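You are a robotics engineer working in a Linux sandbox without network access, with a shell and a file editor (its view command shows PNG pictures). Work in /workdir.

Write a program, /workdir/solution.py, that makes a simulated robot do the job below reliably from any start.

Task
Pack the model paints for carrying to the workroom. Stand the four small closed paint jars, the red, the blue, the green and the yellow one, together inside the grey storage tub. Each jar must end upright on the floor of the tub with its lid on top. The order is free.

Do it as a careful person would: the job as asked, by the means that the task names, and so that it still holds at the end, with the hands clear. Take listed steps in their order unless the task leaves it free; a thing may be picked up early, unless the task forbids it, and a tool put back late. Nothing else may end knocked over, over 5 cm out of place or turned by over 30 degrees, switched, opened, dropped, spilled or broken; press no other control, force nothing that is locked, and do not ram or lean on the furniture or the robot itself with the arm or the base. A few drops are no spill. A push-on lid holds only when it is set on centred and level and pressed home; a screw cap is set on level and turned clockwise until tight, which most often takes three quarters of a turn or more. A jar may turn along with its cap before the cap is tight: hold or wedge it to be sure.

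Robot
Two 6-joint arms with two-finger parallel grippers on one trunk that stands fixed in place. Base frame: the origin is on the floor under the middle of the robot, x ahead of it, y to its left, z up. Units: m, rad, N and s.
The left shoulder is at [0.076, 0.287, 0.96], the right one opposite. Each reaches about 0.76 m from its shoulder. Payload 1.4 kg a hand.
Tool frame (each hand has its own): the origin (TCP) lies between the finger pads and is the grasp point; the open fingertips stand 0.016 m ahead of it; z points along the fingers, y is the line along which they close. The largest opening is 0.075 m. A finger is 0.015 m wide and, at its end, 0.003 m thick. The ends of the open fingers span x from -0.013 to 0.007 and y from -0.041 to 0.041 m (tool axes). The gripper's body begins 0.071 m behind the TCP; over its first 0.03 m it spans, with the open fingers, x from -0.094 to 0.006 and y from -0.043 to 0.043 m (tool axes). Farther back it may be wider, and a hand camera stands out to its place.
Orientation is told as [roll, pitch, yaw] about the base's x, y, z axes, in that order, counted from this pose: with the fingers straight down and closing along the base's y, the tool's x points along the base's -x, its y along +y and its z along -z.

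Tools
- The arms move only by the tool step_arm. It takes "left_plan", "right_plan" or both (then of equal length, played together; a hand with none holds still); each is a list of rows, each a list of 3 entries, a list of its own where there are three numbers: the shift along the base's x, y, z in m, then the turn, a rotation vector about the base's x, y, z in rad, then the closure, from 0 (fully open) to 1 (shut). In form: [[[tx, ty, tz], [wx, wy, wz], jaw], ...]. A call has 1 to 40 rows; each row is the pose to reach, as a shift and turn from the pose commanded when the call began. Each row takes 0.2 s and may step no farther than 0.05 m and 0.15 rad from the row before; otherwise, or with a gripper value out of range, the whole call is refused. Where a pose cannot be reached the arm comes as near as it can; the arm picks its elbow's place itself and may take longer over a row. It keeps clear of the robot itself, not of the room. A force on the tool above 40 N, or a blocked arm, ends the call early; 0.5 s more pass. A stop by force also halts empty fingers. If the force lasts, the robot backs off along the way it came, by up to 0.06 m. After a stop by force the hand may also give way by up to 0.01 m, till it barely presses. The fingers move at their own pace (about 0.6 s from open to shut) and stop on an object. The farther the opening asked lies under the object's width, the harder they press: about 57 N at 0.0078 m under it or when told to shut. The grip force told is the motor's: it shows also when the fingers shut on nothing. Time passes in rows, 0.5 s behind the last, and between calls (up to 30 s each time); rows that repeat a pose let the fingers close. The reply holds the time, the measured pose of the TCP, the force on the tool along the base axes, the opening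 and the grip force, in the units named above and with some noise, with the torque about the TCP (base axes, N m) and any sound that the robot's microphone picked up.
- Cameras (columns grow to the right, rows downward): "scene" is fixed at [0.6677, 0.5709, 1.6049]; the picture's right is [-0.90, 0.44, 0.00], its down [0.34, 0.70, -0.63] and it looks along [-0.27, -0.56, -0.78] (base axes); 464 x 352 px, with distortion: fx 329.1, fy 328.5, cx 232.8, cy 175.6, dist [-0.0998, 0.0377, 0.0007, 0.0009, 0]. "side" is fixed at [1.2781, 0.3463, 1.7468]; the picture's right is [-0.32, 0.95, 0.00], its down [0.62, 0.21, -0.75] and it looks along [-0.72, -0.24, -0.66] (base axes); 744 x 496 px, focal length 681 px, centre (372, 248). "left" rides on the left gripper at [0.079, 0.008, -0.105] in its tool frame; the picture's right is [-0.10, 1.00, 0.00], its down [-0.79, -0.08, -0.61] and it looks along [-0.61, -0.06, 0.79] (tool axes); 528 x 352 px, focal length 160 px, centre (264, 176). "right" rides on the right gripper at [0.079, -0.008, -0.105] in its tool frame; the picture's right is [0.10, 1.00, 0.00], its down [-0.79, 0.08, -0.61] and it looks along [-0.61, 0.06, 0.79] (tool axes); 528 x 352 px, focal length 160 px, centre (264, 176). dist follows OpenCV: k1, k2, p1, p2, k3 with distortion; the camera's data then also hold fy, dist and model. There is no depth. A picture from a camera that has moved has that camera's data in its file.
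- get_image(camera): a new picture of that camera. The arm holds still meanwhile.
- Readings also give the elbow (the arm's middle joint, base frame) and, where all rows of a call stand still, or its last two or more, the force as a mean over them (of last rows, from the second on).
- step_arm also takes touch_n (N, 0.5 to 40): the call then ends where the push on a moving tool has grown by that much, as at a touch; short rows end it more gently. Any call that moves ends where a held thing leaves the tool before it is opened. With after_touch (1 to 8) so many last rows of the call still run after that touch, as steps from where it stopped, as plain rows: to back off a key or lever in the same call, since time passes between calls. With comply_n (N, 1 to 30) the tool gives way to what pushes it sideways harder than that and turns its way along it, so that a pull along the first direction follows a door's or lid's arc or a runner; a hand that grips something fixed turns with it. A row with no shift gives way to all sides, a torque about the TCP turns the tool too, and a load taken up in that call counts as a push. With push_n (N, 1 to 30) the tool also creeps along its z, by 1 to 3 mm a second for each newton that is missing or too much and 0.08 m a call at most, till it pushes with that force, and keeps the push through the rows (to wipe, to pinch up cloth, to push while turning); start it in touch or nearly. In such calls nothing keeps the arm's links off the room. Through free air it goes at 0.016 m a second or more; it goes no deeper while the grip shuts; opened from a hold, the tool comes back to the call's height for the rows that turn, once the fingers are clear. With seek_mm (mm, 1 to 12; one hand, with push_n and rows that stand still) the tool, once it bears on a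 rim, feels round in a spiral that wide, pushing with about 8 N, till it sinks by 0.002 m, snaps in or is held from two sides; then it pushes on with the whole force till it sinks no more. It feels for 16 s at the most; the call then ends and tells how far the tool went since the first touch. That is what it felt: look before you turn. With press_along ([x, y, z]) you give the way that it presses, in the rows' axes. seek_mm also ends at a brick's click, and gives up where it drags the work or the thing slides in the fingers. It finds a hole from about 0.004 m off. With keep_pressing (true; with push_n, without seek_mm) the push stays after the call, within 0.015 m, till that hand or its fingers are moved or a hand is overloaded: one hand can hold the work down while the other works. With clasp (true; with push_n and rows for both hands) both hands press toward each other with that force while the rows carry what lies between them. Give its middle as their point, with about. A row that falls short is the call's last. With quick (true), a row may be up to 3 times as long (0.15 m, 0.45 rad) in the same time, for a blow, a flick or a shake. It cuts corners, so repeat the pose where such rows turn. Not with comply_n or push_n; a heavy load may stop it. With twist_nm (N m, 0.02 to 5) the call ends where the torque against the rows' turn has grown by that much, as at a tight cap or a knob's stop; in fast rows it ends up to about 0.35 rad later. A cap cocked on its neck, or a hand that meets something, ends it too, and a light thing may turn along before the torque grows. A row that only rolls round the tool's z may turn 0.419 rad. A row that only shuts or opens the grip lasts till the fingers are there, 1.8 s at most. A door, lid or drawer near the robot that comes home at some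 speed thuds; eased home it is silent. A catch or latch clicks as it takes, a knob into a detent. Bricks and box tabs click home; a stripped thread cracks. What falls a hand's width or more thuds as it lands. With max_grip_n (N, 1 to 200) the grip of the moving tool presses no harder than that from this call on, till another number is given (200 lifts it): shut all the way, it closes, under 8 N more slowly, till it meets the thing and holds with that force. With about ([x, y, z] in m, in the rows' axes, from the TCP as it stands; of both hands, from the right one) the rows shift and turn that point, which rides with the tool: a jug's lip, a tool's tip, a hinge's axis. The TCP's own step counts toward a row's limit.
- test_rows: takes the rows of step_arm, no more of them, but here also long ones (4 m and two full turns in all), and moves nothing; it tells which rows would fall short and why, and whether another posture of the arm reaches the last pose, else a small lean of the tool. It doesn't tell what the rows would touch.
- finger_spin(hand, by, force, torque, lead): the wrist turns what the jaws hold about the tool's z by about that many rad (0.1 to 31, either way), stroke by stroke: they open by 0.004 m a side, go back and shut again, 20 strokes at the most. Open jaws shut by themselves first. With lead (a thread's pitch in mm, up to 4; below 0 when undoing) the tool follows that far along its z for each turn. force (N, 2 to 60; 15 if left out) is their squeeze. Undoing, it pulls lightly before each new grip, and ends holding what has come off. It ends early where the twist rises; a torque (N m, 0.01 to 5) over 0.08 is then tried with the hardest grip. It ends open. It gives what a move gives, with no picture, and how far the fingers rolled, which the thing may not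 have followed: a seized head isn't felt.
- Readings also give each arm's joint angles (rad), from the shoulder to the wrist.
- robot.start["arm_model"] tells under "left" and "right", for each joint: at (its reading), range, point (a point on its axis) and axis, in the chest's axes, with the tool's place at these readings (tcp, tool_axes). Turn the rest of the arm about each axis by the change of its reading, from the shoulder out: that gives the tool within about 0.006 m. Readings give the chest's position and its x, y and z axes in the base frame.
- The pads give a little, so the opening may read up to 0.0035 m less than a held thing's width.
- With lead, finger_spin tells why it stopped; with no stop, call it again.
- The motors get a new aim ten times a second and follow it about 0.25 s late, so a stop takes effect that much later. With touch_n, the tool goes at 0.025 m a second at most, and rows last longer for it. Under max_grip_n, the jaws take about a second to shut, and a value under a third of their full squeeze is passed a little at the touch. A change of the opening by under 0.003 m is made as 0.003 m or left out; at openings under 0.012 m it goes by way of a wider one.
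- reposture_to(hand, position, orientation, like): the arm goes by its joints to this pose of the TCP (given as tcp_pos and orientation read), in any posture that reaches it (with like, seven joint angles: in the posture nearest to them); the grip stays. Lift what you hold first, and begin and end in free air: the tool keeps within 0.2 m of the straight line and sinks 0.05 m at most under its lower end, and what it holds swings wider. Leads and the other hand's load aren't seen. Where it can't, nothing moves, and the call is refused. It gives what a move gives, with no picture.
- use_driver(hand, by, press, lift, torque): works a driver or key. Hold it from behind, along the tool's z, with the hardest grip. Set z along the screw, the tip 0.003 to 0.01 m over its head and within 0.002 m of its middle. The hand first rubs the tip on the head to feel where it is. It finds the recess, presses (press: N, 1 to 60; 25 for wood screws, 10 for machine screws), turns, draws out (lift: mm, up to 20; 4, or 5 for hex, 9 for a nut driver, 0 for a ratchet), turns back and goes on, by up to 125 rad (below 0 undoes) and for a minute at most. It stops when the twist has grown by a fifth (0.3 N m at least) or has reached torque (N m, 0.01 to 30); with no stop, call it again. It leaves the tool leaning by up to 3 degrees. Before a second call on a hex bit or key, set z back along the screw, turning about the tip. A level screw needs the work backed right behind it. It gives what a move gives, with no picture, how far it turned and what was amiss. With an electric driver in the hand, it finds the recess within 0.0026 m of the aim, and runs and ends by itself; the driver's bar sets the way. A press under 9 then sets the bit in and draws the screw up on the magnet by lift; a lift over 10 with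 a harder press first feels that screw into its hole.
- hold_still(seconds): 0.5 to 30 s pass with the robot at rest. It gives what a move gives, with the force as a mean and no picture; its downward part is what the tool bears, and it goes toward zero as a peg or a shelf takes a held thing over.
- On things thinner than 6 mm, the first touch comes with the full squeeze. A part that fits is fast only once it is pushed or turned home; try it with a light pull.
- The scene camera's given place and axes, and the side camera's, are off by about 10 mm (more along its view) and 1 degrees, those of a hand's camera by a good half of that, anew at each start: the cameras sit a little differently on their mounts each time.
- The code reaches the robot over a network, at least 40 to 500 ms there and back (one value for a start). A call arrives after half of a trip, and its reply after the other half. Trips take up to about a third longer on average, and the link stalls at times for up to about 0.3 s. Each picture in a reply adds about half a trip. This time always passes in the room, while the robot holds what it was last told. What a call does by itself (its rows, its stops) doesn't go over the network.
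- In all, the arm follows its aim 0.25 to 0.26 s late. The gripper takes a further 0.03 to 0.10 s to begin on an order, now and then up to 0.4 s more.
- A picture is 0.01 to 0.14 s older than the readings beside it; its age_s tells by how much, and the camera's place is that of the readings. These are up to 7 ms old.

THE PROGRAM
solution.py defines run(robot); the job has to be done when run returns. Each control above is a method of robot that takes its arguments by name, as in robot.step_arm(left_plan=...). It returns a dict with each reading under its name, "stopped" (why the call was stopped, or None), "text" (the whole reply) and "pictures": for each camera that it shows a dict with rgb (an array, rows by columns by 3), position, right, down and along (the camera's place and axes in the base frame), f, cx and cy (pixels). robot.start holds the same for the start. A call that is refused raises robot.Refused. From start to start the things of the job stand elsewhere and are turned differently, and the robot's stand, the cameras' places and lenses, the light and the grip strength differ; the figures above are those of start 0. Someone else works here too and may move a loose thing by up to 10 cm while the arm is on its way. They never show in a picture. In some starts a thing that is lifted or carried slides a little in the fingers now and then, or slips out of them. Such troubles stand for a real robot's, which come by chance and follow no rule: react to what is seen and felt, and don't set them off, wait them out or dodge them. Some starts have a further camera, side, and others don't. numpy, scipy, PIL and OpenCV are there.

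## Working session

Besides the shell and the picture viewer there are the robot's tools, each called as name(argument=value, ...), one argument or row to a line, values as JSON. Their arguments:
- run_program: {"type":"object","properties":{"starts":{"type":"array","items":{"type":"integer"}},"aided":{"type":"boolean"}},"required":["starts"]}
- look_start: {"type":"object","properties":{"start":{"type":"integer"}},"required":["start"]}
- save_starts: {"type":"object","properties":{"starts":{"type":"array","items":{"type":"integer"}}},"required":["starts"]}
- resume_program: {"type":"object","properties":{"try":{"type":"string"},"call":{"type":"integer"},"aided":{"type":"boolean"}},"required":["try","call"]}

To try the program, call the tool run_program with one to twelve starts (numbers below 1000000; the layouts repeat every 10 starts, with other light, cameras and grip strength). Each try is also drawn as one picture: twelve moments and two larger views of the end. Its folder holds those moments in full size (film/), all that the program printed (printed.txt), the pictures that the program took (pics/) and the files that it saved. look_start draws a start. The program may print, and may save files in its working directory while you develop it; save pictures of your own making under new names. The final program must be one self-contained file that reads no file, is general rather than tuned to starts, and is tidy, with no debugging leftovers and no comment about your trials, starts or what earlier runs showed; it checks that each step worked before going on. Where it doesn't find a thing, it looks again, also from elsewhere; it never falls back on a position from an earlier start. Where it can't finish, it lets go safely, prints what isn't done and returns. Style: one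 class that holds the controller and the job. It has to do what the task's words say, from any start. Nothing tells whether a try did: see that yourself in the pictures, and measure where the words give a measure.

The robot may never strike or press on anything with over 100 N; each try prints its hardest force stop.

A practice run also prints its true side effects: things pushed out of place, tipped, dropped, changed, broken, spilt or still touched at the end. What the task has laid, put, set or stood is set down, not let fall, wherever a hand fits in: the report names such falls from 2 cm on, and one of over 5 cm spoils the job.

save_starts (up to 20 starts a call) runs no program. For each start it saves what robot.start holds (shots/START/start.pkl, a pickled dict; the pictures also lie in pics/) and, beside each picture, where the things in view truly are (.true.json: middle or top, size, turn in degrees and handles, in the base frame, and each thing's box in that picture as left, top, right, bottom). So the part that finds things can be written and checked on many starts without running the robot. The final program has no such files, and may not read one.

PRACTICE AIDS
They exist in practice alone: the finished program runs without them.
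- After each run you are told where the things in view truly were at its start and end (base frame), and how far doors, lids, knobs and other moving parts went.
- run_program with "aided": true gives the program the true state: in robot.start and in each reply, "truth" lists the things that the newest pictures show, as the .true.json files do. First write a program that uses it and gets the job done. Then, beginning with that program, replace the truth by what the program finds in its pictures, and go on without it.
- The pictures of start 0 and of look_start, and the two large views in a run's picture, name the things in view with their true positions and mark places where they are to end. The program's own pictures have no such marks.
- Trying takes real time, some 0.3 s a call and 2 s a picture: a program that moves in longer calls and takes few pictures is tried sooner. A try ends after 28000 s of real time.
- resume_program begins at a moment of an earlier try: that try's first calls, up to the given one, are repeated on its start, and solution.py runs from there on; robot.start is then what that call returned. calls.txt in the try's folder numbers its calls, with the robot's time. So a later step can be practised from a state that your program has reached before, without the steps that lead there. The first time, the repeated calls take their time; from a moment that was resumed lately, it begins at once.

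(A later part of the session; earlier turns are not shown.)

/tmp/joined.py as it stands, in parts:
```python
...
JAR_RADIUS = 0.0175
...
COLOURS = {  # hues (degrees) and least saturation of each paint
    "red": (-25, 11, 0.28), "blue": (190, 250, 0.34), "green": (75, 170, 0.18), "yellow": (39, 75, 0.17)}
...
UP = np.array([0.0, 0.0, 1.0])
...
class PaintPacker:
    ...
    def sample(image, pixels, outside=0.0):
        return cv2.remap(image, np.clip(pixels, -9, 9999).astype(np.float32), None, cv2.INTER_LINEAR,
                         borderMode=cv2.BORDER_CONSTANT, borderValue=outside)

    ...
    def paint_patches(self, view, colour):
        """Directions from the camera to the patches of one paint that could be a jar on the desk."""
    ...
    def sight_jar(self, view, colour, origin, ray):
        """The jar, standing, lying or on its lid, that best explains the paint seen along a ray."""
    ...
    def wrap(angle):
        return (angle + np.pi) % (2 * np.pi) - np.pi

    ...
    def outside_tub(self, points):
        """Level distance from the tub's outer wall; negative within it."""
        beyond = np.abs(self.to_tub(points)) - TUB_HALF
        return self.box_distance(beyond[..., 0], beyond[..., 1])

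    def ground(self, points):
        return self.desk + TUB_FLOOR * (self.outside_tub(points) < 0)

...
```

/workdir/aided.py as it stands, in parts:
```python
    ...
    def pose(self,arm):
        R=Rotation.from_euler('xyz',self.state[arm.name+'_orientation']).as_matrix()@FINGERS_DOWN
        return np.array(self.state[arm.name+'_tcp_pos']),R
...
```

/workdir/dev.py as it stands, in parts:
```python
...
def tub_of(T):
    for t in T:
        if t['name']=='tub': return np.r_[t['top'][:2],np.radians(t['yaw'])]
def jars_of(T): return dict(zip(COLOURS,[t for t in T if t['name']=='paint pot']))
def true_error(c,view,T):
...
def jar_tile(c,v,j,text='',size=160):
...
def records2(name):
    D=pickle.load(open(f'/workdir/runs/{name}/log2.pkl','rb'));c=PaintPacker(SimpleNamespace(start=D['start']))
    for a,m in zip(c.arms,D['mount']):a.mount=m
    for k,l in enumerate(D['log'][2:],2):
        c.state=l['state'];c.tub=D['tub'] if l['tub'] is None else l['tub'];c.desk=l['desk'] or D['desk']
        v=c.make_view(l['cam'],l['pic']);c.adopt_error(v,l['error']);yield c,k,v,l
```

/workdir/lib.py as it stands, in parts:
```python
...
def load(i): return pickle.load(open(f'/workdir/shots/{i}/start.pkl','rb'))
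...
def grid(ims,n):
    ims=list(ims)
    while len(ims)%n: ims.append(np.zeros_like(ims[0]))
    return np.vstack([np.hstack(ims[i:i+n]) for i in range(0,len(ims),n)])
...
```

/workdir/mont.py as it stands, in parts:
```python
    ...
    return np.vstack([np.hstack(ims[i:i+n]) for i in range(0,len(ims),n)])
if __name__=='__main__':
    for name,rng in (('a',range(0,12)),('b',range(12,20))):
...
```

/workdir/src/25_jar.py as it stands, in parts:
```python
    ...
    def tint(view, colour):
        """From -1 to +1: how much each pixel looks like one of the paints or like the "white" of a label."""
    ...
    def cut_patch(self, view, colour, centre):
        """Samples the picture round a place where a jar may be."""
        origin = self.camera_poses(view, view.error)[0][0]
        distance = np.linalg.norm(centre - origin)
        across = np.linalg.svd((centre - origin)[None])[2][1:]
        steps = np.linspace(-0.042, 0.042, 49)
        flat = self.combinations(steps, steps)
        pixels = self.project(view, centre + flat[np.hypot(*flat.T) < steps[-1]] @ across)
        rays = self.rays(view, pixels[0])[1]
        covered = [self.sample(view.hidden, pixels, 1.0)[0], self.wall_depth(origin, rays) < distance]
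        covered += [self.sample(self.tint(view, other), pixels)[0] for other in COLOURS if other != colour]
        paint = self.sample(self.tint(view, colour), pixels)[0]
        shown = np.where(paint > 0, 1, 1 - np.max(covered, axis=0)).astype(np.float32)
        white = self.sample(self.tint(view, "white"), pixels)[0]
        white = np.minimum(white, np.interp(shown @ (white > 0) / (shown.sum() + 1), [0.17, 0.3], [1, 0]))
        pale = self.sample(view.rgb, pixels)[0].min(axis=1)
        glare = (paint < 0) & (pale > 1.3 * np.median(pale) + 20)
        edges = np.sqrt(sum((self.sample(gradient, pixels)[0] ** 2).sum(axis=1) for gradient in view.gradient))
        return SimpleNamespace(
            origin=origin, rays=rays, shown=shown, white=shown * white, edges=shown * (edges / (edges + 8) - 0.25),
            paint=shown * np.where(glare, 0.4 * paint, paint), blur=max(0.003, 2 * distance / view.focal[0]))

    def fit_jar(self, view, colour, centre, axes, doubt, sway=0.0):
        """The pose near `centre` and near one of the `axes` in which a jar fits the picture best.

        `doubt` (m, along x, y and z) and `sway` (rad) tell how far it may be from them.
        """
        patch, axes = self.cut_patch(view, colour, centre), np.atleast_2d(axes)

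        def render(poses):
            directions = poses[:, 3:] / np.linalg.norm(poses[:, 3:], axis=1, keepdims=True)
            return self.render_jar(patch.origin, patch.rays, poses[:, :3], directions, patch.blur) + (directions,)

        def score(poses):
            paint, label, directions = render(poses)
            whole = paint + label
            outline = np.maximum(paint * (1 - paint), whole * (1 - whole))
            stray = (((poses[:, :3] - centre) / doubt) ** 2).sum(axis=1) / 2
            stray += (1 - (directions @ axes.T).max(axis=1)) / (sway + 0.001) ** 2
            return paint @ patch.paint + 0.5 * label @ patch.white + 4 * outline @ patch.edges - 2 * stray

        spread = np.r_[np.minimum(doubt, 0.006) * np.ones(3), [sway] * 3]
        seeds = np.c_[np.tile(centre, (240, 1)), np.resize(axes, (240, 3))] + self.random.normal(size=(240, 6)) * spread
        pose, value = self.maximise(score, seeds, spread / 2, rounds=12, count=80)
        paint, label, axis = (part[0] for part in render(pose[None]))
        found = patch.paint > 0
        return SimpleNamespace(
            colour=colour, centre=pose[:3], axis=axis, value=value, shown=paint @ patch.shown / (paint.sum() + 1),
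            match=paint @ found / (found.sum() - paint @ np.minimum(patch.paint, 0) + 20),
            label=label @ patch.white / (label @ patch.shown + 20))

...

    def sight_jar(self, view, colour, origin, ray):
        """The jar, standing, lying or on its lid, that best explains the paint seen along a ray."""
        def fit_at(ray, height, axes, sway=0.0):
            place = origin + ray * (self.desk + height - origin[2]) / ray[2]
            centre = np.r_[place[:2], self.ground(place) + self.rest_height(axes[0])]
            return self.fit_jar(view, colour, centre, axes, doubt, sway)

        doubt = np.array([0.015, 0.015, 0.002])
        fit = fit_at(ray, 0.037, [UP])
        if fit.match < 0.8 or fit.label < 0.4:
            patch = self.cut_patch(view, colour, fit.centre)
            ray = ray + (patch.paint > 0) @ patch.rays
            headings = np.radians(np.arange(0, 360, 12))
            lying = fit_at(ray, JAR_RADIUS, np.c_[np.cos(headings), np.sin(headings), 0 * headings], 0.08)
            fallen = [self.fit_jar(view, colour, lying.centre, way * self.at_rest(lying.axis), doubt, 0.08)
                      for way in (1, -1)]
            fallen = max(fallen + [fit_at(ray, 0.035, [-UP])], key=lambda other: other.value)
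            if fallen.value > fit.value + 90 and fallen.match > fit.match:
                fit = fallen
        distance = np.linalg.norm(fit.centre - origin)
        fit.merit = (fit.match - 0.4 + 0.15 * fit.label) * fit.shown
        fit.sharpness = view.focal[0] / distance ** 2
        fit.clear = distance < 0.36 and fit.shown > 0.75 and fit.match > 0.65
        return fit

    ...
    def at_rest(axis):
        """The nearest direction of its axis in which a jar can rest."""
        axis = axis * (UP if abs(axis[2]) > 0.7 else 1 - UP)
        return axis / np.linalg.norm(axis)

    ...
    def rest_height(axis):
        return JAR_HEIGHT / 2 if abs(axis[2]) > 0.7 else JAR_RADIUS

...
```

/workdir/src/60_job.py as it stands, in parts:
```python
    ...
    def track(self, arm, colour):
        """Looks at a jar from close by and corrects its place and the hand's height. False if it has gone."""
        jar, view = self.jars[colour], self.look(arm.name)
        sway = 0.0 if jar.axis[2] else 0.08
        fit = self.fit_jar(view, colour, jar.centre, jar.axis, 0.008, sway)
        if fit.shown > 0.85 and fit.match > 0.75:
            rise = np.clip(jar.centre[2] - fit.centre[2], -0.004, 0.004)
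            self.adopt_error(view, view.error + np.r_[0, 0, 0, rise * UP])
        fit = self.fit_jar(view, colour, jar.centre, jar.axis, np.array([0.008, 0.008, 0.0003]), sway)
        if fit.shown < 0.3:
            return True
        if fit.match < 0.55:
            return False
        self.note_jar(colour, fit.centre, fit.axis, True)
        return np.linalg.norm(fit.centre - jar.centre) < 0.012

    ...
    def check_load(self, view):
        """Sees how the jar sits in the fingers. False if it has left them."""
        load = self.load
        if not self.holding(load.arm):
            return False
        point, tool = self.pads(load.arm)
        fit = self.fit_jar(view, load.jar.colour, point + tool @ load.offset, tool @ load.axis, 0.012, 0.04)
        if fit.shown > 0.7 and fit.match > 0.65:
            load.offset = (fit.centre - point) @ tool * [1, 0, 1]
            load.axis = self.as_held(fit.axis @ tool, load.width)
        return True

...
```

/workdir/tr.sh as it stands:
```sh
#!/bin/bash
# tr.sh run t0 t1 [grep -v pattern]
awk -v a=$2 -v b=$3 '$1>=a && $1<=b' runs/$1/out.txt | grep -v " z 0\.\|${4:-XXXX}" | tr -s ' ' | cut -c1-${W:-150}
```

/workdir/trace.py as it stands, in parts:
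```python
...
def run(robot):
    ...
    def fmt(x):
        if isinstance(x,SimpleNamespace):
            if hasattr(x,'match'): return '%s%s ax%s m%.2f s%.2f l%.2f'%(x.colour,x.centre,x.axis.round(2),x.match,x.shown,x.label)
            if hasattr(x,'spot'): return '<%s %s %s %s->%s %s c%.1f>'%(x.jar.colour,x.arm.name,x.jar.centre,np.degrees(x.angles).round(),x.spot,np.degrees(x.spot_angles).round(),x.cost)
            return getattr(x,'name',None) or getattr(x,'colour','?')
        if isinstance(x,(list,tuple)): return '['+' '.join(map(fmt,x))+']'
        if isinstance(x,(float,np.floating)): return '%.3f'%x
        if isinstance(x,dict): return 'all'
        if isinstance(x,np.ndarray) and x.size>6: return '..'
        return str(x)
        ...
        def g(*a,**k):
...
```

View /workdir/runs/008_start46/film.png

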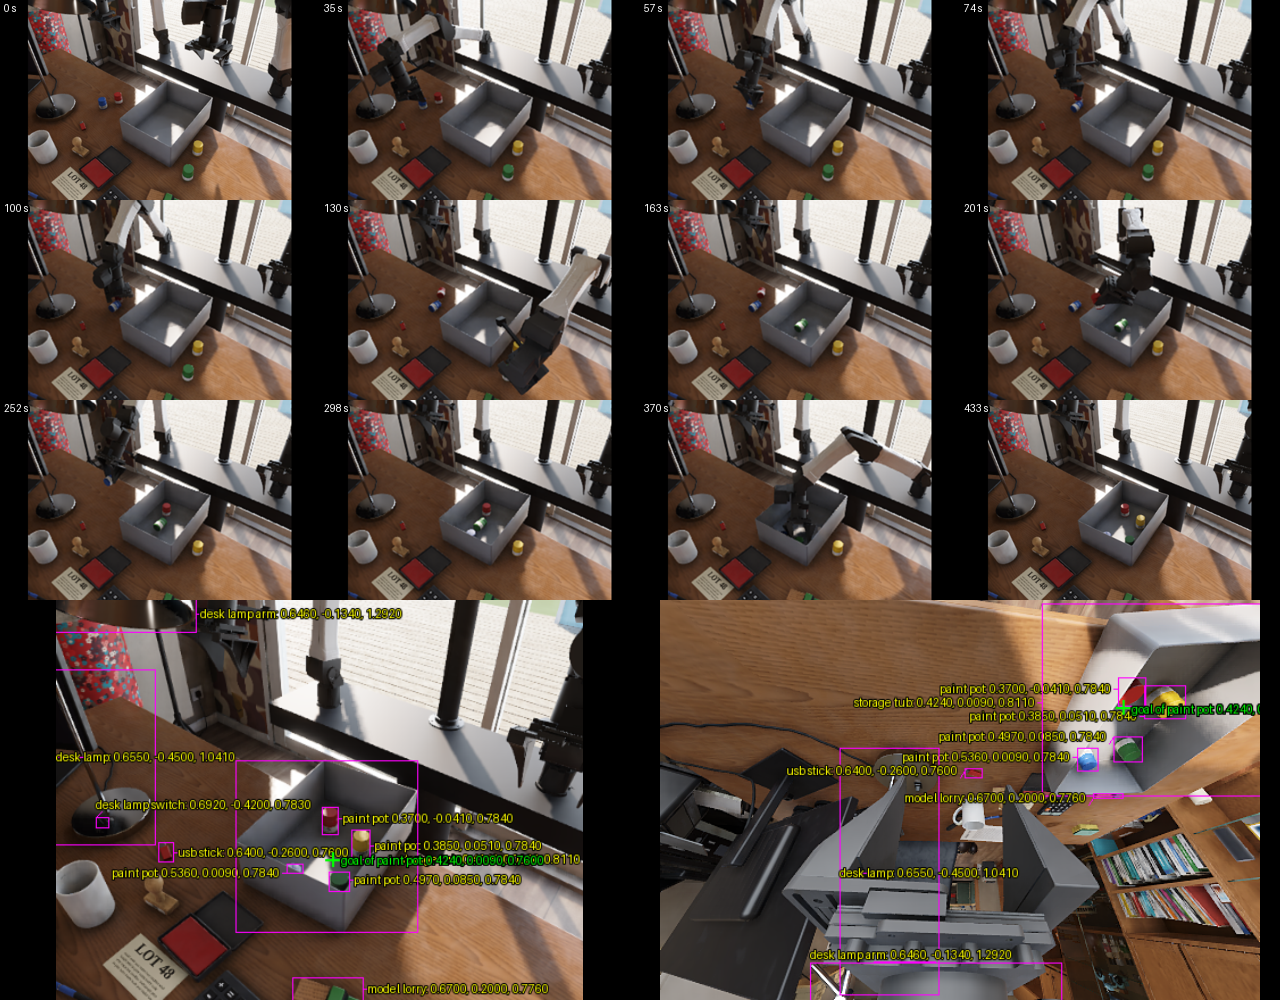

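```bash
cd /workdir && ./tr.sh 008_start43 140 169 "track\| move "; grep -h "next_plan\|choose_spot" runs/008_start4[1245]/out.txt | tr -s ' ' | cut -c1-140 | awk '$1>160'
```

```text
 146.0 pic 34 right [0.502, -0.444, 0.774]/90 [0.534, -0.032, 0.778]/90 [0.558, 0.17, 0.78]/0 [0.389, 0.287, 0.774]/90
 146.0 anchor right => True [-1.4 -0.5 3.1] [-3. 2. -7.]
 146.0 locate red [right] => True [ 0.498 -0.441 0.77 ] [[0.33, -0.94, -0.0], True]
 146.0 /approach => True
 146.0 pick <red right [ 0.493 -0.437 0.77 ] [-78. -25. 10.]->[ 0.576 -0.105 0.786] [21. 50. 0.] c8.9>
 150.0 pic 35 right [0.502, -0.444, 0.774]/90 [0.534, -0.032, 0.778]/90 [0.558, 0.17, 0.78]/0 [0.389, 0.287, 0.774]/90
 150.0 fit_jar => red[ 0.498 -0.44 0.78 ] ax[ 0.3 -0.95 -0.04] m0.84 s1.00 l0.78
 150.0 fit_jar => red[ 0.499 -0.441 0.77 ] ax[ 0.3 -0.95 -0.05] m0.81 s1.00 l0.82
 155.5 pic 36 right [0.502, -0.444, 0.774]/90 [0.534, -0.032, 0.778]/90 [0.558, 0.17, 0.78]/0 [0.389, 0.287, 0.774]/90
 155.5 fit_jar => red[ 0.498 -0.44 0.775] ax[ 0.31 -0.95 -0.03] m0.80 s1.00 l0.78
 155.5 fit_jar => red[ 0.498 -0.44 0.77 ] ax[ 0.3 -0.95 -0.03] m0.79 s1.00 l0.78
 159.6 pic 37 right [0.502, -0.444, 0.774]/90 [0.534, -0.032, 0.778]/90 [0.558, 0.17, 0.78]/0 [0.389, 0.287, 0.774]/90
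 159.6 fit_jar => red[ 0.499 -0.441 0.767] ax[ 0.32 -0.95 -0.03] m0.85 s1.00 l0.79
 159.6 fit_jar => red[ 0.499 -0.441 0.769] ax[ 0.32 -0.95 -0.03] m0.85 s1.00 l0.79
 161.9 set_gap right 0.000 => True
 161.9 /pick => True
 161.9 deliver <red right [ 0.493 -0.437 0.77 ] [-78. -25. 10.]->[ 0.576 -0.105 0.786] [21. 50. 0.] c8.9>
 164.3 pic 38 right [0.504, -0.443, 0.923]/84 [0.534, -0.032, 0.778]/90 [0.558, 0.17, 0.78]/0 [0.389, 0.287, 0.774]/90
 164.3 fit_jar => red[ 0.501 -0.441 0.917] ax[ 0.28 -0.96 0.07] m0.83 s0.96 l0.64
 164.3 check_load right => True [ 1. -0. 7.] [-0.949 -0. -0.316]
 168.4 pic 39 right [0.586, -0.108, 0.933]/21 [0.534, -0.032, 0.778]/90 [0.558, 0.17, 0.78]/0 [0.389, 0.287, 0.774]/90
 168.4 anchor right => True [-2.3 -1.4 2. ] [-2. -1. -6.]
 168.4 fit_jar => red[ 0.579 -0.11 0.927] ax[0.34 0.15 0.93] m0.85 s0.98 l0.02
 168.4 check_load right => True [1. 0. 5.] [-0.945 0. -0.327]
 168.4 choose_spot <red right [ 0.493 -0.437 0.77 ] [-78. -25. 10.]->[ 0.576 -0.105 0.786] [21. 50. 0.] c8.9> => inf
 168.4 /deliver => False
 168.4 put_back 
 191.5 choose_spot <green left [ 0.459 -0.075 0.777] [ 67. -25. 0.]->[ 0.54 -0.008 0.79 ] [-18. 50. 0.] c9.1> => inf
 214.0 next_plan [red blue green yellow] => <green left [ 0.459 -0.08 0.777] [ 66. -30. 0.]->[ 0.523 -0.005 0.79 ] [12. 45. 0.] c8.4>
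 246.0 choose_spot <green left [ 0.459 -0.08 0.777] [ 66. -30. 0.]->[ 0.523 -0.005 0.79 ] [12. 45. 0.] c8.4> => inf
 267.2 next_plan [red blue green yellow] => <green left [ 0.465 -0.088 0.777] [ 66. -30. 0.]->[ 0.523 -0.005 0.79 ] [12. 45. 0.] c7.4>
 290.3 choose_spot <green left [ 0.465 -0.088 0.777] [ 66. -30. 0.]->[ 0.523 -0.005 0.79 ] [12. 45. 0.] c7.4> => 0.000
 314.6 next_plan [red blue yellow] => <blue right [ 0.405 -0.293 0.773] [ 36. 45. -10.]->[ 0.457 -0.077 0.79 ] [119. -35. 0.] c6.3>
 336.7 next_plan [red blue yellow] => <blue right [ 0.448 -0.361 0.773] [ 41. 45. -10.]->[ 0.325 -0.021 0.79 ] [-13. -35. 0.] c6.3>
 356.2 next_plan [red blue yellow] => <blue right [ 0.446 -0.364 0.773] [ 46. 45. -10.]->[ 0.457 -0.077 0.79 ] [119. -35. 0.] c6.3>
 377.7 choose_spot <blue right [ 0.446 -0.364 0.773] [ 46. 45. -10.]->[ 0.457 -0.077 0.79 ] [119. -35. 0.] c6.3> => 0.000
 391.3 next_plan [red yellow] => <red right [ 0.532 -0.254 0.773] [ 91. 45. -10.]->[0.353 0.041 0.79 ] [-41. -35. 0.] c6.9>
 422.6 choose_spot <red right [ 0.532 -0.254 0.773] [ 91. 45. -10.]->[0.353 0.041 0.79 ] [-41. -38. 0.] c6.9> => 0.005
 438.1 next_plan [yellow] => <yellow left [0.384 0.28 0.78 ] [-3. -5. 0.]->[ 0.322 -0.037 0.79 ] [-7. -5. 0.] c0.9>
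 461.8 next_plan [yellow] => <yellow left [0.375 0.282 0.78 ] [-3. -5. 0.]->[ 0.322 -0.037 0.79 ] [-7. -5. 0.] c0.9>
 482.5 choose_spot <yellow left [0.375 0.282 0.78 ] [-3. -5. 0.]->[ 0.322 -0.037 0.79 ] [ -7. -11. 0.] c0.9> => 0.010
 190.6 choose_spot <red right [ 0.462 -0.381 0.767] [-106. -30. 0.]->[ 0.66 -0.037 0.783] [-6. 54. -6.] c7.1> => 0.165
 195.1 choose_spot <red right [ 0.462 -0.381 0.767] [-106. -30. 0.]->[ 0.66 -0.037 0.783] [-6. 54. 0.] c7.1> => 0.010
 223.4 next_plan [blue green yellow] => <green left [0.512 0.269 0.767] [21. 45. 10.]->[0.554 0.08 0.783] [-129. -35. 0.] c6.8>
 268.5 next_plan [blue green yellow] => <green left [0.454 0.27 0.767] [-9. 45. 10.]->[0.554 0.08 0.783] [-129. -35. 0.] c6.8>
 298.8 choose_spot <green left [0.454 0.27 0.767] [-9. 45. 10.]->[0.539 0.099 0.783] [-113. -35. 6.] c6.8> => 0.063
 332.4 next_plan [blue yellow] => <yellow left [0.605 0.036 0.771] [-11. 40. 10.]->[ 0.45 -0.021 0.783] [ 51. -40. 0.] c12.1>
 386.0 next_plan [blue yellow] => <yellow left [0.602 0.04 0.771] [-16. 40. 10.]->[ 0.45 -0.021 0.783] [ 51. -40. 0.] c12.3>
 433.5 next_plan [blue yellow] => <yellow left [0.581 0.044 0.771] [-26. 20. -5.]->[0.53 0.274 0.771] [-3. 15. 0.] c17.9>
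 476.6 next_plan [blue yellow] => <blue right [ 0.629 -0.356 0.774] [-6. 30. 0.]->[0.596 0.007 0.783] [-0. 35. 0.] c3.4>
 514.4 choose_spot <blue right [ 0.629 -0.356 0.774] [-6. 30. 0.]->[ 0.591 -0.026 0.783] [-18. 41. -6.] c3.4> => 0.084
 517.9 choose_spot <blue right [ 0.629 -0.356 0.774] [-6. 30. 0.]->[ 0.591 -0.026 0.783] [-18. 41. -6.] c3.4> => 0.000
 543.3 next_plan [yellow] => <yellow left [0.583 0.046 0.771] [-31. 45. 5.]->[ 0.45 -0.021 0.783] [ 51. -35. 0.] c19.4>
 580.3 choose_spot <yellow left [0.583 0.046 0.771] [-31. 45. 5.]->[ 0.45 -0.021 0.783] [ 51. -38. 0.] c19.4> => 0.005
 176.9 next_plan [red green yellow] => <green left [0.581 0.304 0.765] [-15. 15. 0.]->[0.578 0.327 0.769] [-57. 15. 0.] c14.9>
 207.4 choose_spot <green left [0.581 0.304 0.765] [-15. 15. 0.]->[0.578 0.327 0.769] [-57. 15. 0.] c14.9> => 0.000
 230.6 next_plan [red green yellow] => <red right [ 0.478 -0.221 0.765] [-89. -30. 0.]->[0.566 0.09 0.782] [68. 45. 0.] c7.6>
 280.4 next_plan [red green yellow] => <red right [ 0.476 -0.21 0.765] [-88. -30. 0.]->[0.566 0.09 0.782] [68. 45. 0.] c7.7>
 320.6 choose_spot <red right [ 0.476 -0.21 0.765] [-88. -30. 0.]->[0.582 0.09 0.782] [67. 51. 0.] c7.7> => 0.029
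 351.8 next_plan [green yellow] => <green left [0.58 0.325 0.765] [33. 45. 10.]->[0.578 0.327 0.778] [108. -35. 0.] c19.9>
 392.3 next_plan [green yellow] => <green left [0.558 0.322 0.765] [32. 45. 10.]->[0.578 0.327 0.778] [108. -35. 0.] c19.9>
 420.7 choose_spot <green left [0.558 0.322 0.765] [32. 45. 10.]->[0.578 0.327 0.778] [108. -35. 0.] c19.9> => 0.000
 446.8 next_plan [green yellow] => <yellow left [0.499 0.185 0.772] [-90. 45. 0.]->[ 0.631 -0.015 0.782] [-44. 45. 0.] c7.4>
 476.9 choose_spot <yellow left [0.499 0.185 0.772] [-90. 45. 0.]->[ 0.631 -0.015 0.782] [-44. 45. 0.] c7.4> => 0.000
 513.2 next_plan [green] => <green left [0.571 0.338 0.772] [ 4. 35. 0.]->[ 0.548 -0.05 0.782] [-81. 40. 0.] c5.1>
 547.1 choose_spot <green left [0.571 0.338 0.772] [ 4. 35. 0.]->[ 0.565 -0.032 0.782] [-78. 37. 6.] c5.1> => 0.044
 165.2 choose_spot <blue right [ 0.447 -0.05 0.772] [108. -30. -5.]->[ 0.557 -0.011 0.784] [15. 54. -6.] c7.2> => 0.026
 187.2 next_plan [red green yellow] => <red right [ 0.454 -0.196 0.768] [ 85. 45. -10.]->[0.387 0.054 0.784] [-43. -35. 0.] c6.3>
 198.7 next_plan [red green yellow] => <green left [0.491 0.324 0.768] [-22. 45. 10.]->[ 0.378 -0.045 0.784] [ 43. -35. 0.] c6.2>
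 228.7 choose_spot <green left [0.491 0.324 0.768] [-22. 45. 10.]->[ 0.378 -0.045 0.784] [ 43. -35. 0.] c6.2> => 0.000
 249.2 next_plan [red yellow] => <red right [ 0.453 -0.196 0.768] [ 85. 45. -10.]->[0.404 0.052 0.784] [-44. -35. 0.] c7.4>
 260.5 next_plan [red yellow] => <red right [ 0.454 -0.195 0.768] [ 85. 45. -10.]->[0.404 0.052 0.784] [-44. -35. 0.] c7.3>
 294.3 choose_spot <red right [ 0.454 -0.195 0.768] [ 85. 45. -10.]->[0.404 0.052 0.784] [-44. -35. 0.] c7.3> => 0.000
 312.9 next_plan [yellow] => <yellow left [0.535 0.219 0.775] [-5. 15. 0.]->[0.489 0.012 0.784] [-19. 15. 0.] c1.1>
 337.2 choose_spot <yellow left [0.535 0.219 0.775] [-5. 15. 0.]->[0.489 0.012 0.784] [-19. 15. 0.] c1.1> => 0.000
```

```bash
cd /workdir && export OMP_NUM_THREADS=1 OPENBLAS_NUM_THREADS=1 && cat > e29.py <<'E'
# posture margins against the truth
from dev import *
from multiprocessing import Pool
def go(name):
    R=[]
    for c,k,v,l in records2(name):
        T=l['truth'] or [];J=[t for t in T if t['name']=='paint pot'];tub=tub_of(T)
        if len(J)<4 or tub is None or 'track' in l['tag'] or (name=='008_start43' and 60<k<150): continue
        for col,t in zip(COLOURS,J):
            p=np.array(t['centre'])
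            if p[2]>.79 or 'box' not in t: continue
            d=c.wrap(2*(c.tub[2]-tub[2]))/2;q=np.r_[c.tub[:2],c.desk-.756]+Rot.from_euler('z',d).apply(p-np.r_[tub[:2],0])
            if (t['tilt']==0 and (k+list(COLOURS).index(col))%2): continue
            o,rays=c.paint_patches(v,col)
            rays=[r for r in rays if np.linalg.norm(np.cross(q-o,r))<.03]
            if not rays: continue
            fits=[];f0=c.fit_jar;c.fit_jar=lambda *a,**kw:(fits.append(f0(*a,**kw)),fits[-1])[1]
            global ALWAYS
            f=c.sight_jar(v,col,o,rays[0]);del c.fit_jar
            up=fits[0];fa=max(fits[1:],key=lambda f:f.value,default=None)
            m=fa.value-up.value if fa else -99
            R.append(dict(name=name,k=k,col=col,tilt=t['tilt'],tub=c.outside_tub(q)<0,dist=np.linalg.norm(q-o),hand=bool(v.arm),m=m,f=f,err=np.linalg.norm((f.centre-q)[:2]),
              im=np.hstack([jar_tile(c,v,g,'%s %d t%d\nv%.0f m%.2f l%.2f s%.2f'%(name[-2:],k,t['tilt'],g.value,g.match,g.label,g.shown),150) for g in (up,fa or up)])))
    return R
if __name__=='__main__':
    with Pool(2) as p:R=sum(p.map(go,[f.split('/')[1] for a in sys.argv[1:] for f in sorted(glob.glob(f'runs/{a}_*/log2.pkl'))],1),[])
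    pickle.dump(R,open('/tmp/post.pkl','wb'))
    for tub in(0,1):
      for near in(1,0):
        for ly in(0,1):
            r=[x for x in R if x['tub']==tub and (x['tilt']>45)==ly and bool(x['f'].clear)==near]
            if r: print('tub' if tub else 'desk','clear' if near else 'far','fallen' if ly else 'up',len(r),np.percentile([x['m'] for x in r],[0,2,10,50,90,98,100]).round(),'wrong',sum((x['f'].axis[2]<.7)!=ly for x in r),'merit',np.percentile([x['f'].merit for x in r],[0,10,50]).round(2))
E
time python e29.py 008
```

```text
real	0m5.915s
user	0m5.684s
sys	0m1.466s
```

```bash
cd /workdir && export OMP_NUM_THREADS=1 OPENBLAS_NUM_THREADS=1 && python - <<'E'
import pickle
D=pickle.load(open('/workdir/runs/008_start44/log2.pkl','rb'));print(D['log'][30]['truth'][:3])
E
sed -i "s/ or 'box' not in t//" e29.py; time python e29.py 008
```

```text
[{'name': 'paint pot', 'centre': [0.478, -0.225, 0.774], 'size': [0.035, 0.035, 0.049], 'yaw': 2.0, 'tilt': 90, 'foot_top_z': [0.755, 0.792]}, {'name': 'tub', 'top': [0.58, 0.0, 0.76], 'size': [0.294, 0.214], 'yaw': 90.0}, {'name': 'paint pot', 'centre': [0.586, -0.182, 0.78], 'size': [0.035, 0.035, 0.049], 'yaw': -179.0, 'tilt': 0, 'foot_top_z': [0.756, 0.805]}]
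desk clear up 61 [-102.  -99.  -99.  -99.    7.   26.   27.] wrong 0 merit [0.31 0.43 0.52]
desk clear fallen 90 [ 88. 115. 149. 257. 335. 359. 362.] wrong 1 merit [0.27 0.48 0.54]
desk far up 149 [-105.  -99.  -99.  -84.    6.   42.   65.] wrong 0 merit [-0.08  0.14  0.44]
desk far fallen 181 [  1.   9.  64. 196. 301. 358. 379.] wrong 24 merit [-0.    0.09  0.43]
tub clear up 49 [-41. -31. -25.   4.  28.  30.  33.] wrong 0 merit [0.32 0.36 0.42]
tub clear fallen 32 [ 45.  46.  60.  92. 132. 181. 192.] wrong 12 merit [0.21 0.27 0.38]
tub far up 162 [-49. -42. -26.   1.  26.  41.  55.] wrong 0 merit [0.01 0.12 0.32]
tub far fallen 122 [  2.   5.  30.  58. 107. 220. 273.] wrong 106 merit [-0.04  0.06  0.23]
real	2m18.042s
user	4m3.381s
sys	0m4.230s
```

```bash
cd /workdir && export OMP_NUM_THREADS=1 OPENBLAS_NUM_THREADS=1 && cat > e30.py <<'E'
from dev import *
R=pickle.load(open('/tmp/post.pkl','rb'))
a=sorted([x for x in R if x['tub'] and x['tilt']>45 and x['f'].clear],key=lambda x:x['m'])[:12]
b=sorted([x for x in R if x['tub'] and x['tilt']<45 and x['f'].clear],key=lambda x:-x['m'])[:8]
cv2.imwrite('view/z.png',grid([x['im'] for x in a+b],4))
E
python e30.py
```

```text
(no output)
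```

View /workdir/view/z.png

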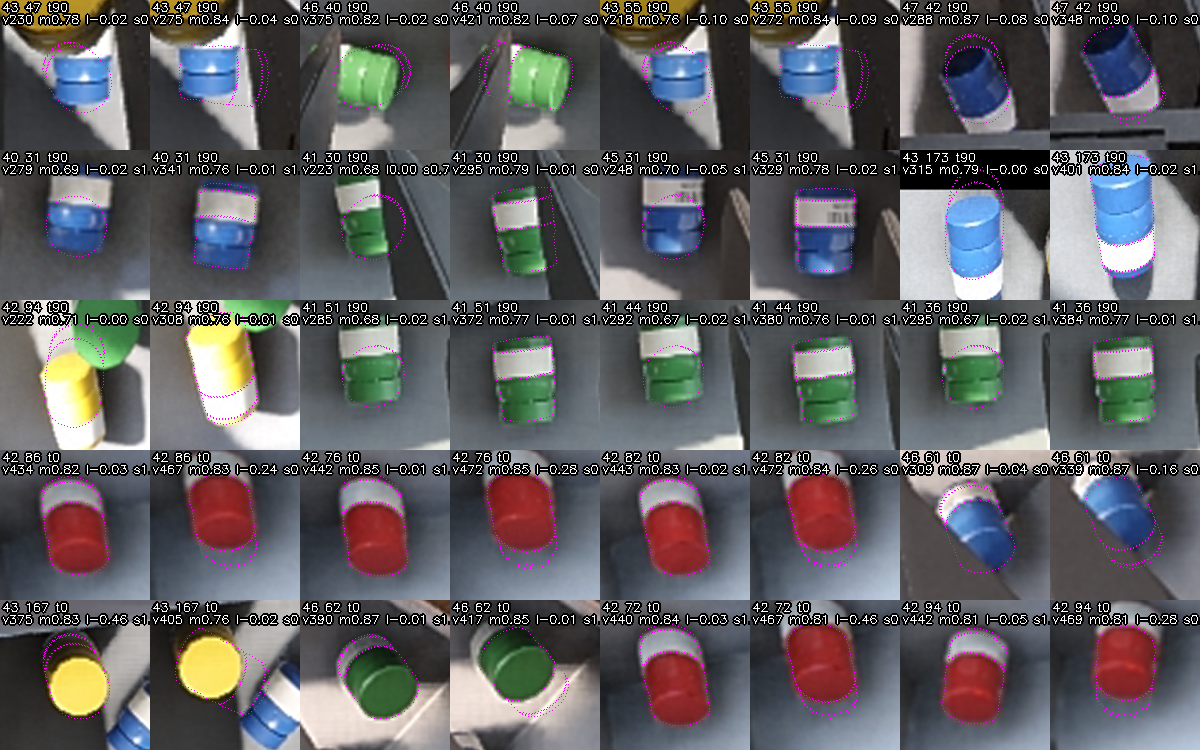

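```bash
cd /workdir && export OMP_NUM_THREADS=1 OPENBLAS_NUM_THREADS=1 && cat > ed.py <<'E'
def sub(f,a,b):
    s=open('src/'+f).read();assert s.count(a)==1,(f,a,s.count(a));open('src/'+f,'w').write(s.replace(a,b))
def between(f,a,b,new):
    s=open('src/'+f).read();i=s.index(a);j=s.index(b,i) if b else len(s);open('src/'+f,'w').write(s[:i]+new+s[j:])
E
python - <<'E'
from ed import *
f='25_jar.py'
sub(f,'steps = np.linspace(-0.042, 0.042, 49)','steps = np.linspace(-0.0455, 0.0455, 53)')
between(f,'        white = self.sample(self.tint(view, "white")','        glare =','''        pale = self.sample(view.rgb, pixels)[0].min(axis=1)
        white = self.sample(self.tint(view, "white"), pixels)[0]
        bright = np.minimum(white, np.interp(pale / (np.median(pale) + 5), [1.1, 1.3], [0, 1]))
        white = np.max([np.minimum(cue, np.interp(shown @ (cue > 0) / (shown.sum() + 1), [0.15, 0.26], [1, 0]))
                        for cue in (white, bright)], axis=0)  # what fills much of the patch is no label
''')
sub(f,'''            origin=origin, rays=rays, shown=shown, white=shown * white, edges=shown * (edges / (edges + 8) - 0.25),
            paint=shown * np.where(glare, 0.4 * paint, paint), blur=max(0.003, 2 * distance / view.focal[0]))''',
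'''            origin=origin, rays=rays, shown=shown, white=(shown * white).astype(np.float32),
            paint=shown * np.where(glare, 0.4 * paint, paint), edges=shown * (edges / (edges + 8) - 0.25),
            blur=max(0.003, 2 * distance / view.focal[0]))''')
sub(f,'def fit_jar(self, view, colour, centre,','def fit_jar(self, patch, centre,')
sub(f,'a jar fits the picture best','a jar fits a patch best')
sub(f,'patch, axes = self.cut_patch(view, colour, centre), np.atleast_2d(axes)','axes = np.atleast_2d(axes)')
sub(f,'colour=colour, centre=pose[:3]','centre=pose[:3]')
between(f,'    def sight_jar','        distance = np.linalg.norm(fit.centre - origin)','''    def sight_jar(self, view, colour, origin, ray):
        """The jar, standing, lying or on its lid, that best explains the paint seen along a ray."""
        def place_at(height):
            return origin + ray * (self.desk + height - origin[2]) / ray[2]

        def fit_near(place, axes, sway=0.0):
            centre = np.r_[place[:2], self.ground(place) + self.rest_height(axes[0])]
            return self.fit_jar(patch, centre, axes, np.array([0.015, 0.015, 0.002]), sway)

        patch = self.cut_patch(view, colour, place_at(0.03))
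        ray = ray + (patch.paint > 0) @ patch.rays
        patch = self.cut_patch(view, colour, place_at(0.03))
        fit = fit_near(place_at(0.037), [UP])
        if fit.match < 0.8 or fit.label < 0.4:
            headings = np.radians(np.arange(0, 360, 12))
            lying = fit_near(place_at(JAR_RADIUS), np.c_[np.cos(headings), np.sin(headings), 0 * headings], 0.08)
            fallen = [fit_near(lying.centre, [way * self.at_rest(lying.axis)], 0.05) for way in (1, -1)]
            fallen = max(fallen + [fit_near(place_at(0.03), [-UP])], key=lambda other: other.value)
            if fallen.value > fit.value + 25:
                fit = fallen
''')
f='60_job.py'
sub(f,'''        sway = 0.0 if jar.axis[2] else 0.08
        fit = self.fit_jar(view, colour, jar.centre, jar.axis, 0.008, sway)''','''        sway = 0.0 if jar.axis[2] else 0.08
        fit = self.fit_jar(self.cut_patch(view, colour, jar.centre), jar.centre, jar.axis, 0.008, sway)''')
sub(f,'''        fit = self.fit_jar(view, colour, jar.centre, jar.axis, np.array([0.008, 0.008, 0.0003]), sway)''','''        on_ground = np.array([0.008, 0.008, 0.0003])
        fit = self.fit_jar(self.cut_patch(view, colour, jar.centre), jar.centre, jar.axis, on_ground, sway)''')
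sub(f,'''        fit = self.fit_jar(view, load.jar.colour, point + tool @ load.offset, tool @ load.axis, 0.012, 0.04)''','''        centre = point + tool @ load.offset
        fit = self.fit_jar(self.cut_patch(view, load.jar.colour, centre), centre, tool @ load.axis, 0.012, 0.04)''')
E
sed -i "s/'%s%s ax%s m%.2f s%.2f l%.2f'%(x.colour,/'%s ax%s m%.2f s%.2f l%.2f'%(/" trace.py
sed -i "s/fa=max(fits\[1:\]/fa=max(fits[2:]/" e29.py; python e29.py 008; python e30.py
```

```text
desk clear up 61 [-145. -118.  -99.  -99.  -15.    1.    2.] wrong 0 merit [0.31 0.43 0.51]
desk clear fallen 89 [ 52.  64.  83. 215. 304. 326. 327.] wrong 0 merit [0.38 0.46 0.54]
desk far up 149 [-156. -146. -122.  -99.   -2.    6.   47.] wrong 2 merit [-0.24  0.14  0.42]
desk far fallen 182 [ -4.   0.  54. 174. 284. 311. 362.] wrong 13 merit [0.01 0.15 0.42]
tub clear up 49 [-115. -108.  -99.  -57.    1.    5.   14.] wrong 0 merit [0.33 0.37 0.43]
tub clear fallen 34 [ 20.  22.  30.  65. 111. 146. 164.] wrong 2 merit [0.29 0.33 0.37]
tub far up 162 [-118.  -99.  -74.  -31.    1.   17.   47.] wrong 2 merit [0.01 0.13 0.33]
tub far fallen 120 [ -6.  -2.  13.  47. 125. 240. 285.] wrong 22 merit [0.   0.07 0.31]
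```

View /workdir/view/z.png

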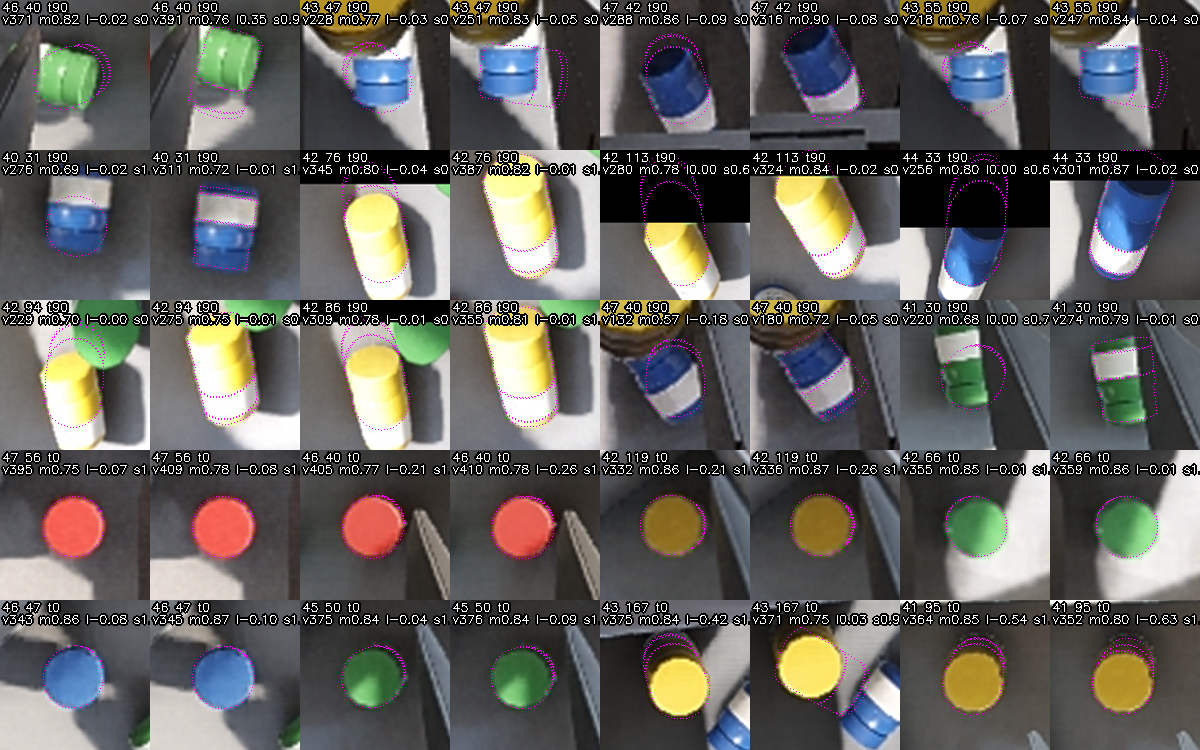

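```bash
cd /workdir && export OMP_NUM_THREADS=1 OPENBLAS_NUM_THREADS=1 && python - <<'E'
from ed import *
f='25_jar.py'
sub(f,'[1.1, 1.3], [0, 1]))','[1.15, 1.45], [0, 1]))')
sub(f,'''        white = np.max([np.minimum(cue, np.interp(shown @ (cue > 0) / (shown.sum() + 1), [0.15, 0.26], [1, 0]))''','''        white = np.max([np.minimum(cue, np.interp(shown @ (cue > 0.3) / (shown.sum() + 1), [0.15, 0.26], [1, 0]))''')
between(f,'        patch = self.cut_patch(view, colour, place_at(0.03))\n        ray =','        distance = np.linalg.norm(fit.centre - origin)','''        def credit(fit):
            as_known = known and fit.axis @ known.axis > 0.8 and np.linalg.norm(fit.centre - known.centre) < 0.02
            return fit.value + (30 * abs(fit.axis[2]) if as_known else 15 * fit.axis[2])

        known = self.jars.get(colour)
        patch = self.cut_patch(view, colour, place_at(0.03))
        ray = ray + (patch.paint > 0) @ patch.rays
        patch = self.cut_patch(view, colour, place_at(0.03))
        fit = fit_near(place_at(0.037), [UP])
        if fit.match < 0.8 or fit.label < 0.4:
            headings = np.radians(np.arange(0, 360, 12))
            lying = fit_near(place_at(JAR_RADIUS), np.c_[np.cos(headings), np.sin(headings), 0 * headings], 0.08)
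            fallen = [fit_near(lying.centre, [way * self.at_rest(lying.axis)], 0.05) for way in (1, -1)]
            fit = max(fit, *fallen, fit_near(place_at(0.03), [-UP]), key=credit)
''')
E
sed -i "s/fa=max(fits\[2:\]/fa=max(fits[2:4]/" e29.py; python e29.py 008
cat > e31.py <<'E'
# false candidates
from dev import *
from multiprocessing import Pool
def go(name):
    R=[]
    for c,k,v,l in records2(name):
        T=l['truth'] or [];J=[t for t in T if t['name']=='paint pot']
        if len(J)<4 or l['tag'] not in('look_around','approach','','approach/look_around') or k>60: continue
        for col,t in zip(COLOURS,J):
            q=np.array(t['centre']);o,rays=c.paint_patches(v,col)
            for r in rays:
                if np.linalg.norm(np.cross(q-o,r))<.06: continue
                f=c.sight_jar(v,col,o,r)
                if f.merit>.1: R.append(dict(name=name,k=k,col=col,f=f,im=jar_tile(c,v,f,'%s %d %s %.2f\nm%.2f l%.2f s%.2f'%(name[-2:],k,col,f.merit,f.match,f.label,f.shown),150)))
    return R
with Pool(2) as p:R=sum(p.map(go,[f.split('/')[1] for a in sys.argv[1:] for f in sorted(glob.glob(f'runs/{a}_*/log2.pkl'))],1),[])
R.sort(key=lambda x:-x['f'].merit);print(len(R));cv2.imwrite('view/z.png',grid([x['im'] for x in R[:24]],8))
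E
time python e31.py 008
```

```text
desk clear up 61 [-174. -170. -152.  -99.  -76.  -45.  -39.] wrong 0 merit [0.31 0.45 0.51]
desk clear fallen 89 [ 52.  64.  83. 215. 304. 326. 327.] wrong 0 merit [0.38 0.46 0.54]
desk far up 149 [-156. -150. -128.  -99.   -4.    7.   58.] wrong 3 merit [-0.22  0.14  0.42]
desk far fallen 182 [ -4.   0.  54. 174. 284. 311. 362.] wrong 12 merit [0.01 0.15 0.43]
tub clear up 50 [-134. -113.  -99.  -70.  -32.  -13.   -2.] wrong 0 merit [0.34 0.37 0.45]
tub clear fallen 34 [ 21.  23.  33.  79. 140. 159. 164.] wrong 0 merit [0.31 0.34 0.4 ]
tub far up 161 [-133. -108.  -94.  -39.   -0.   15.   57.] wrong 4 merit [0.01 0.13 0.34]
tub far fallen 120 [ -6.  -5.  11.  47. 125. 240. 302.] wrong 15 merit [-0.03  0.09  0.31]
102
real	3m27.358s
user	4m24.792s
sys	0m26.700s
```

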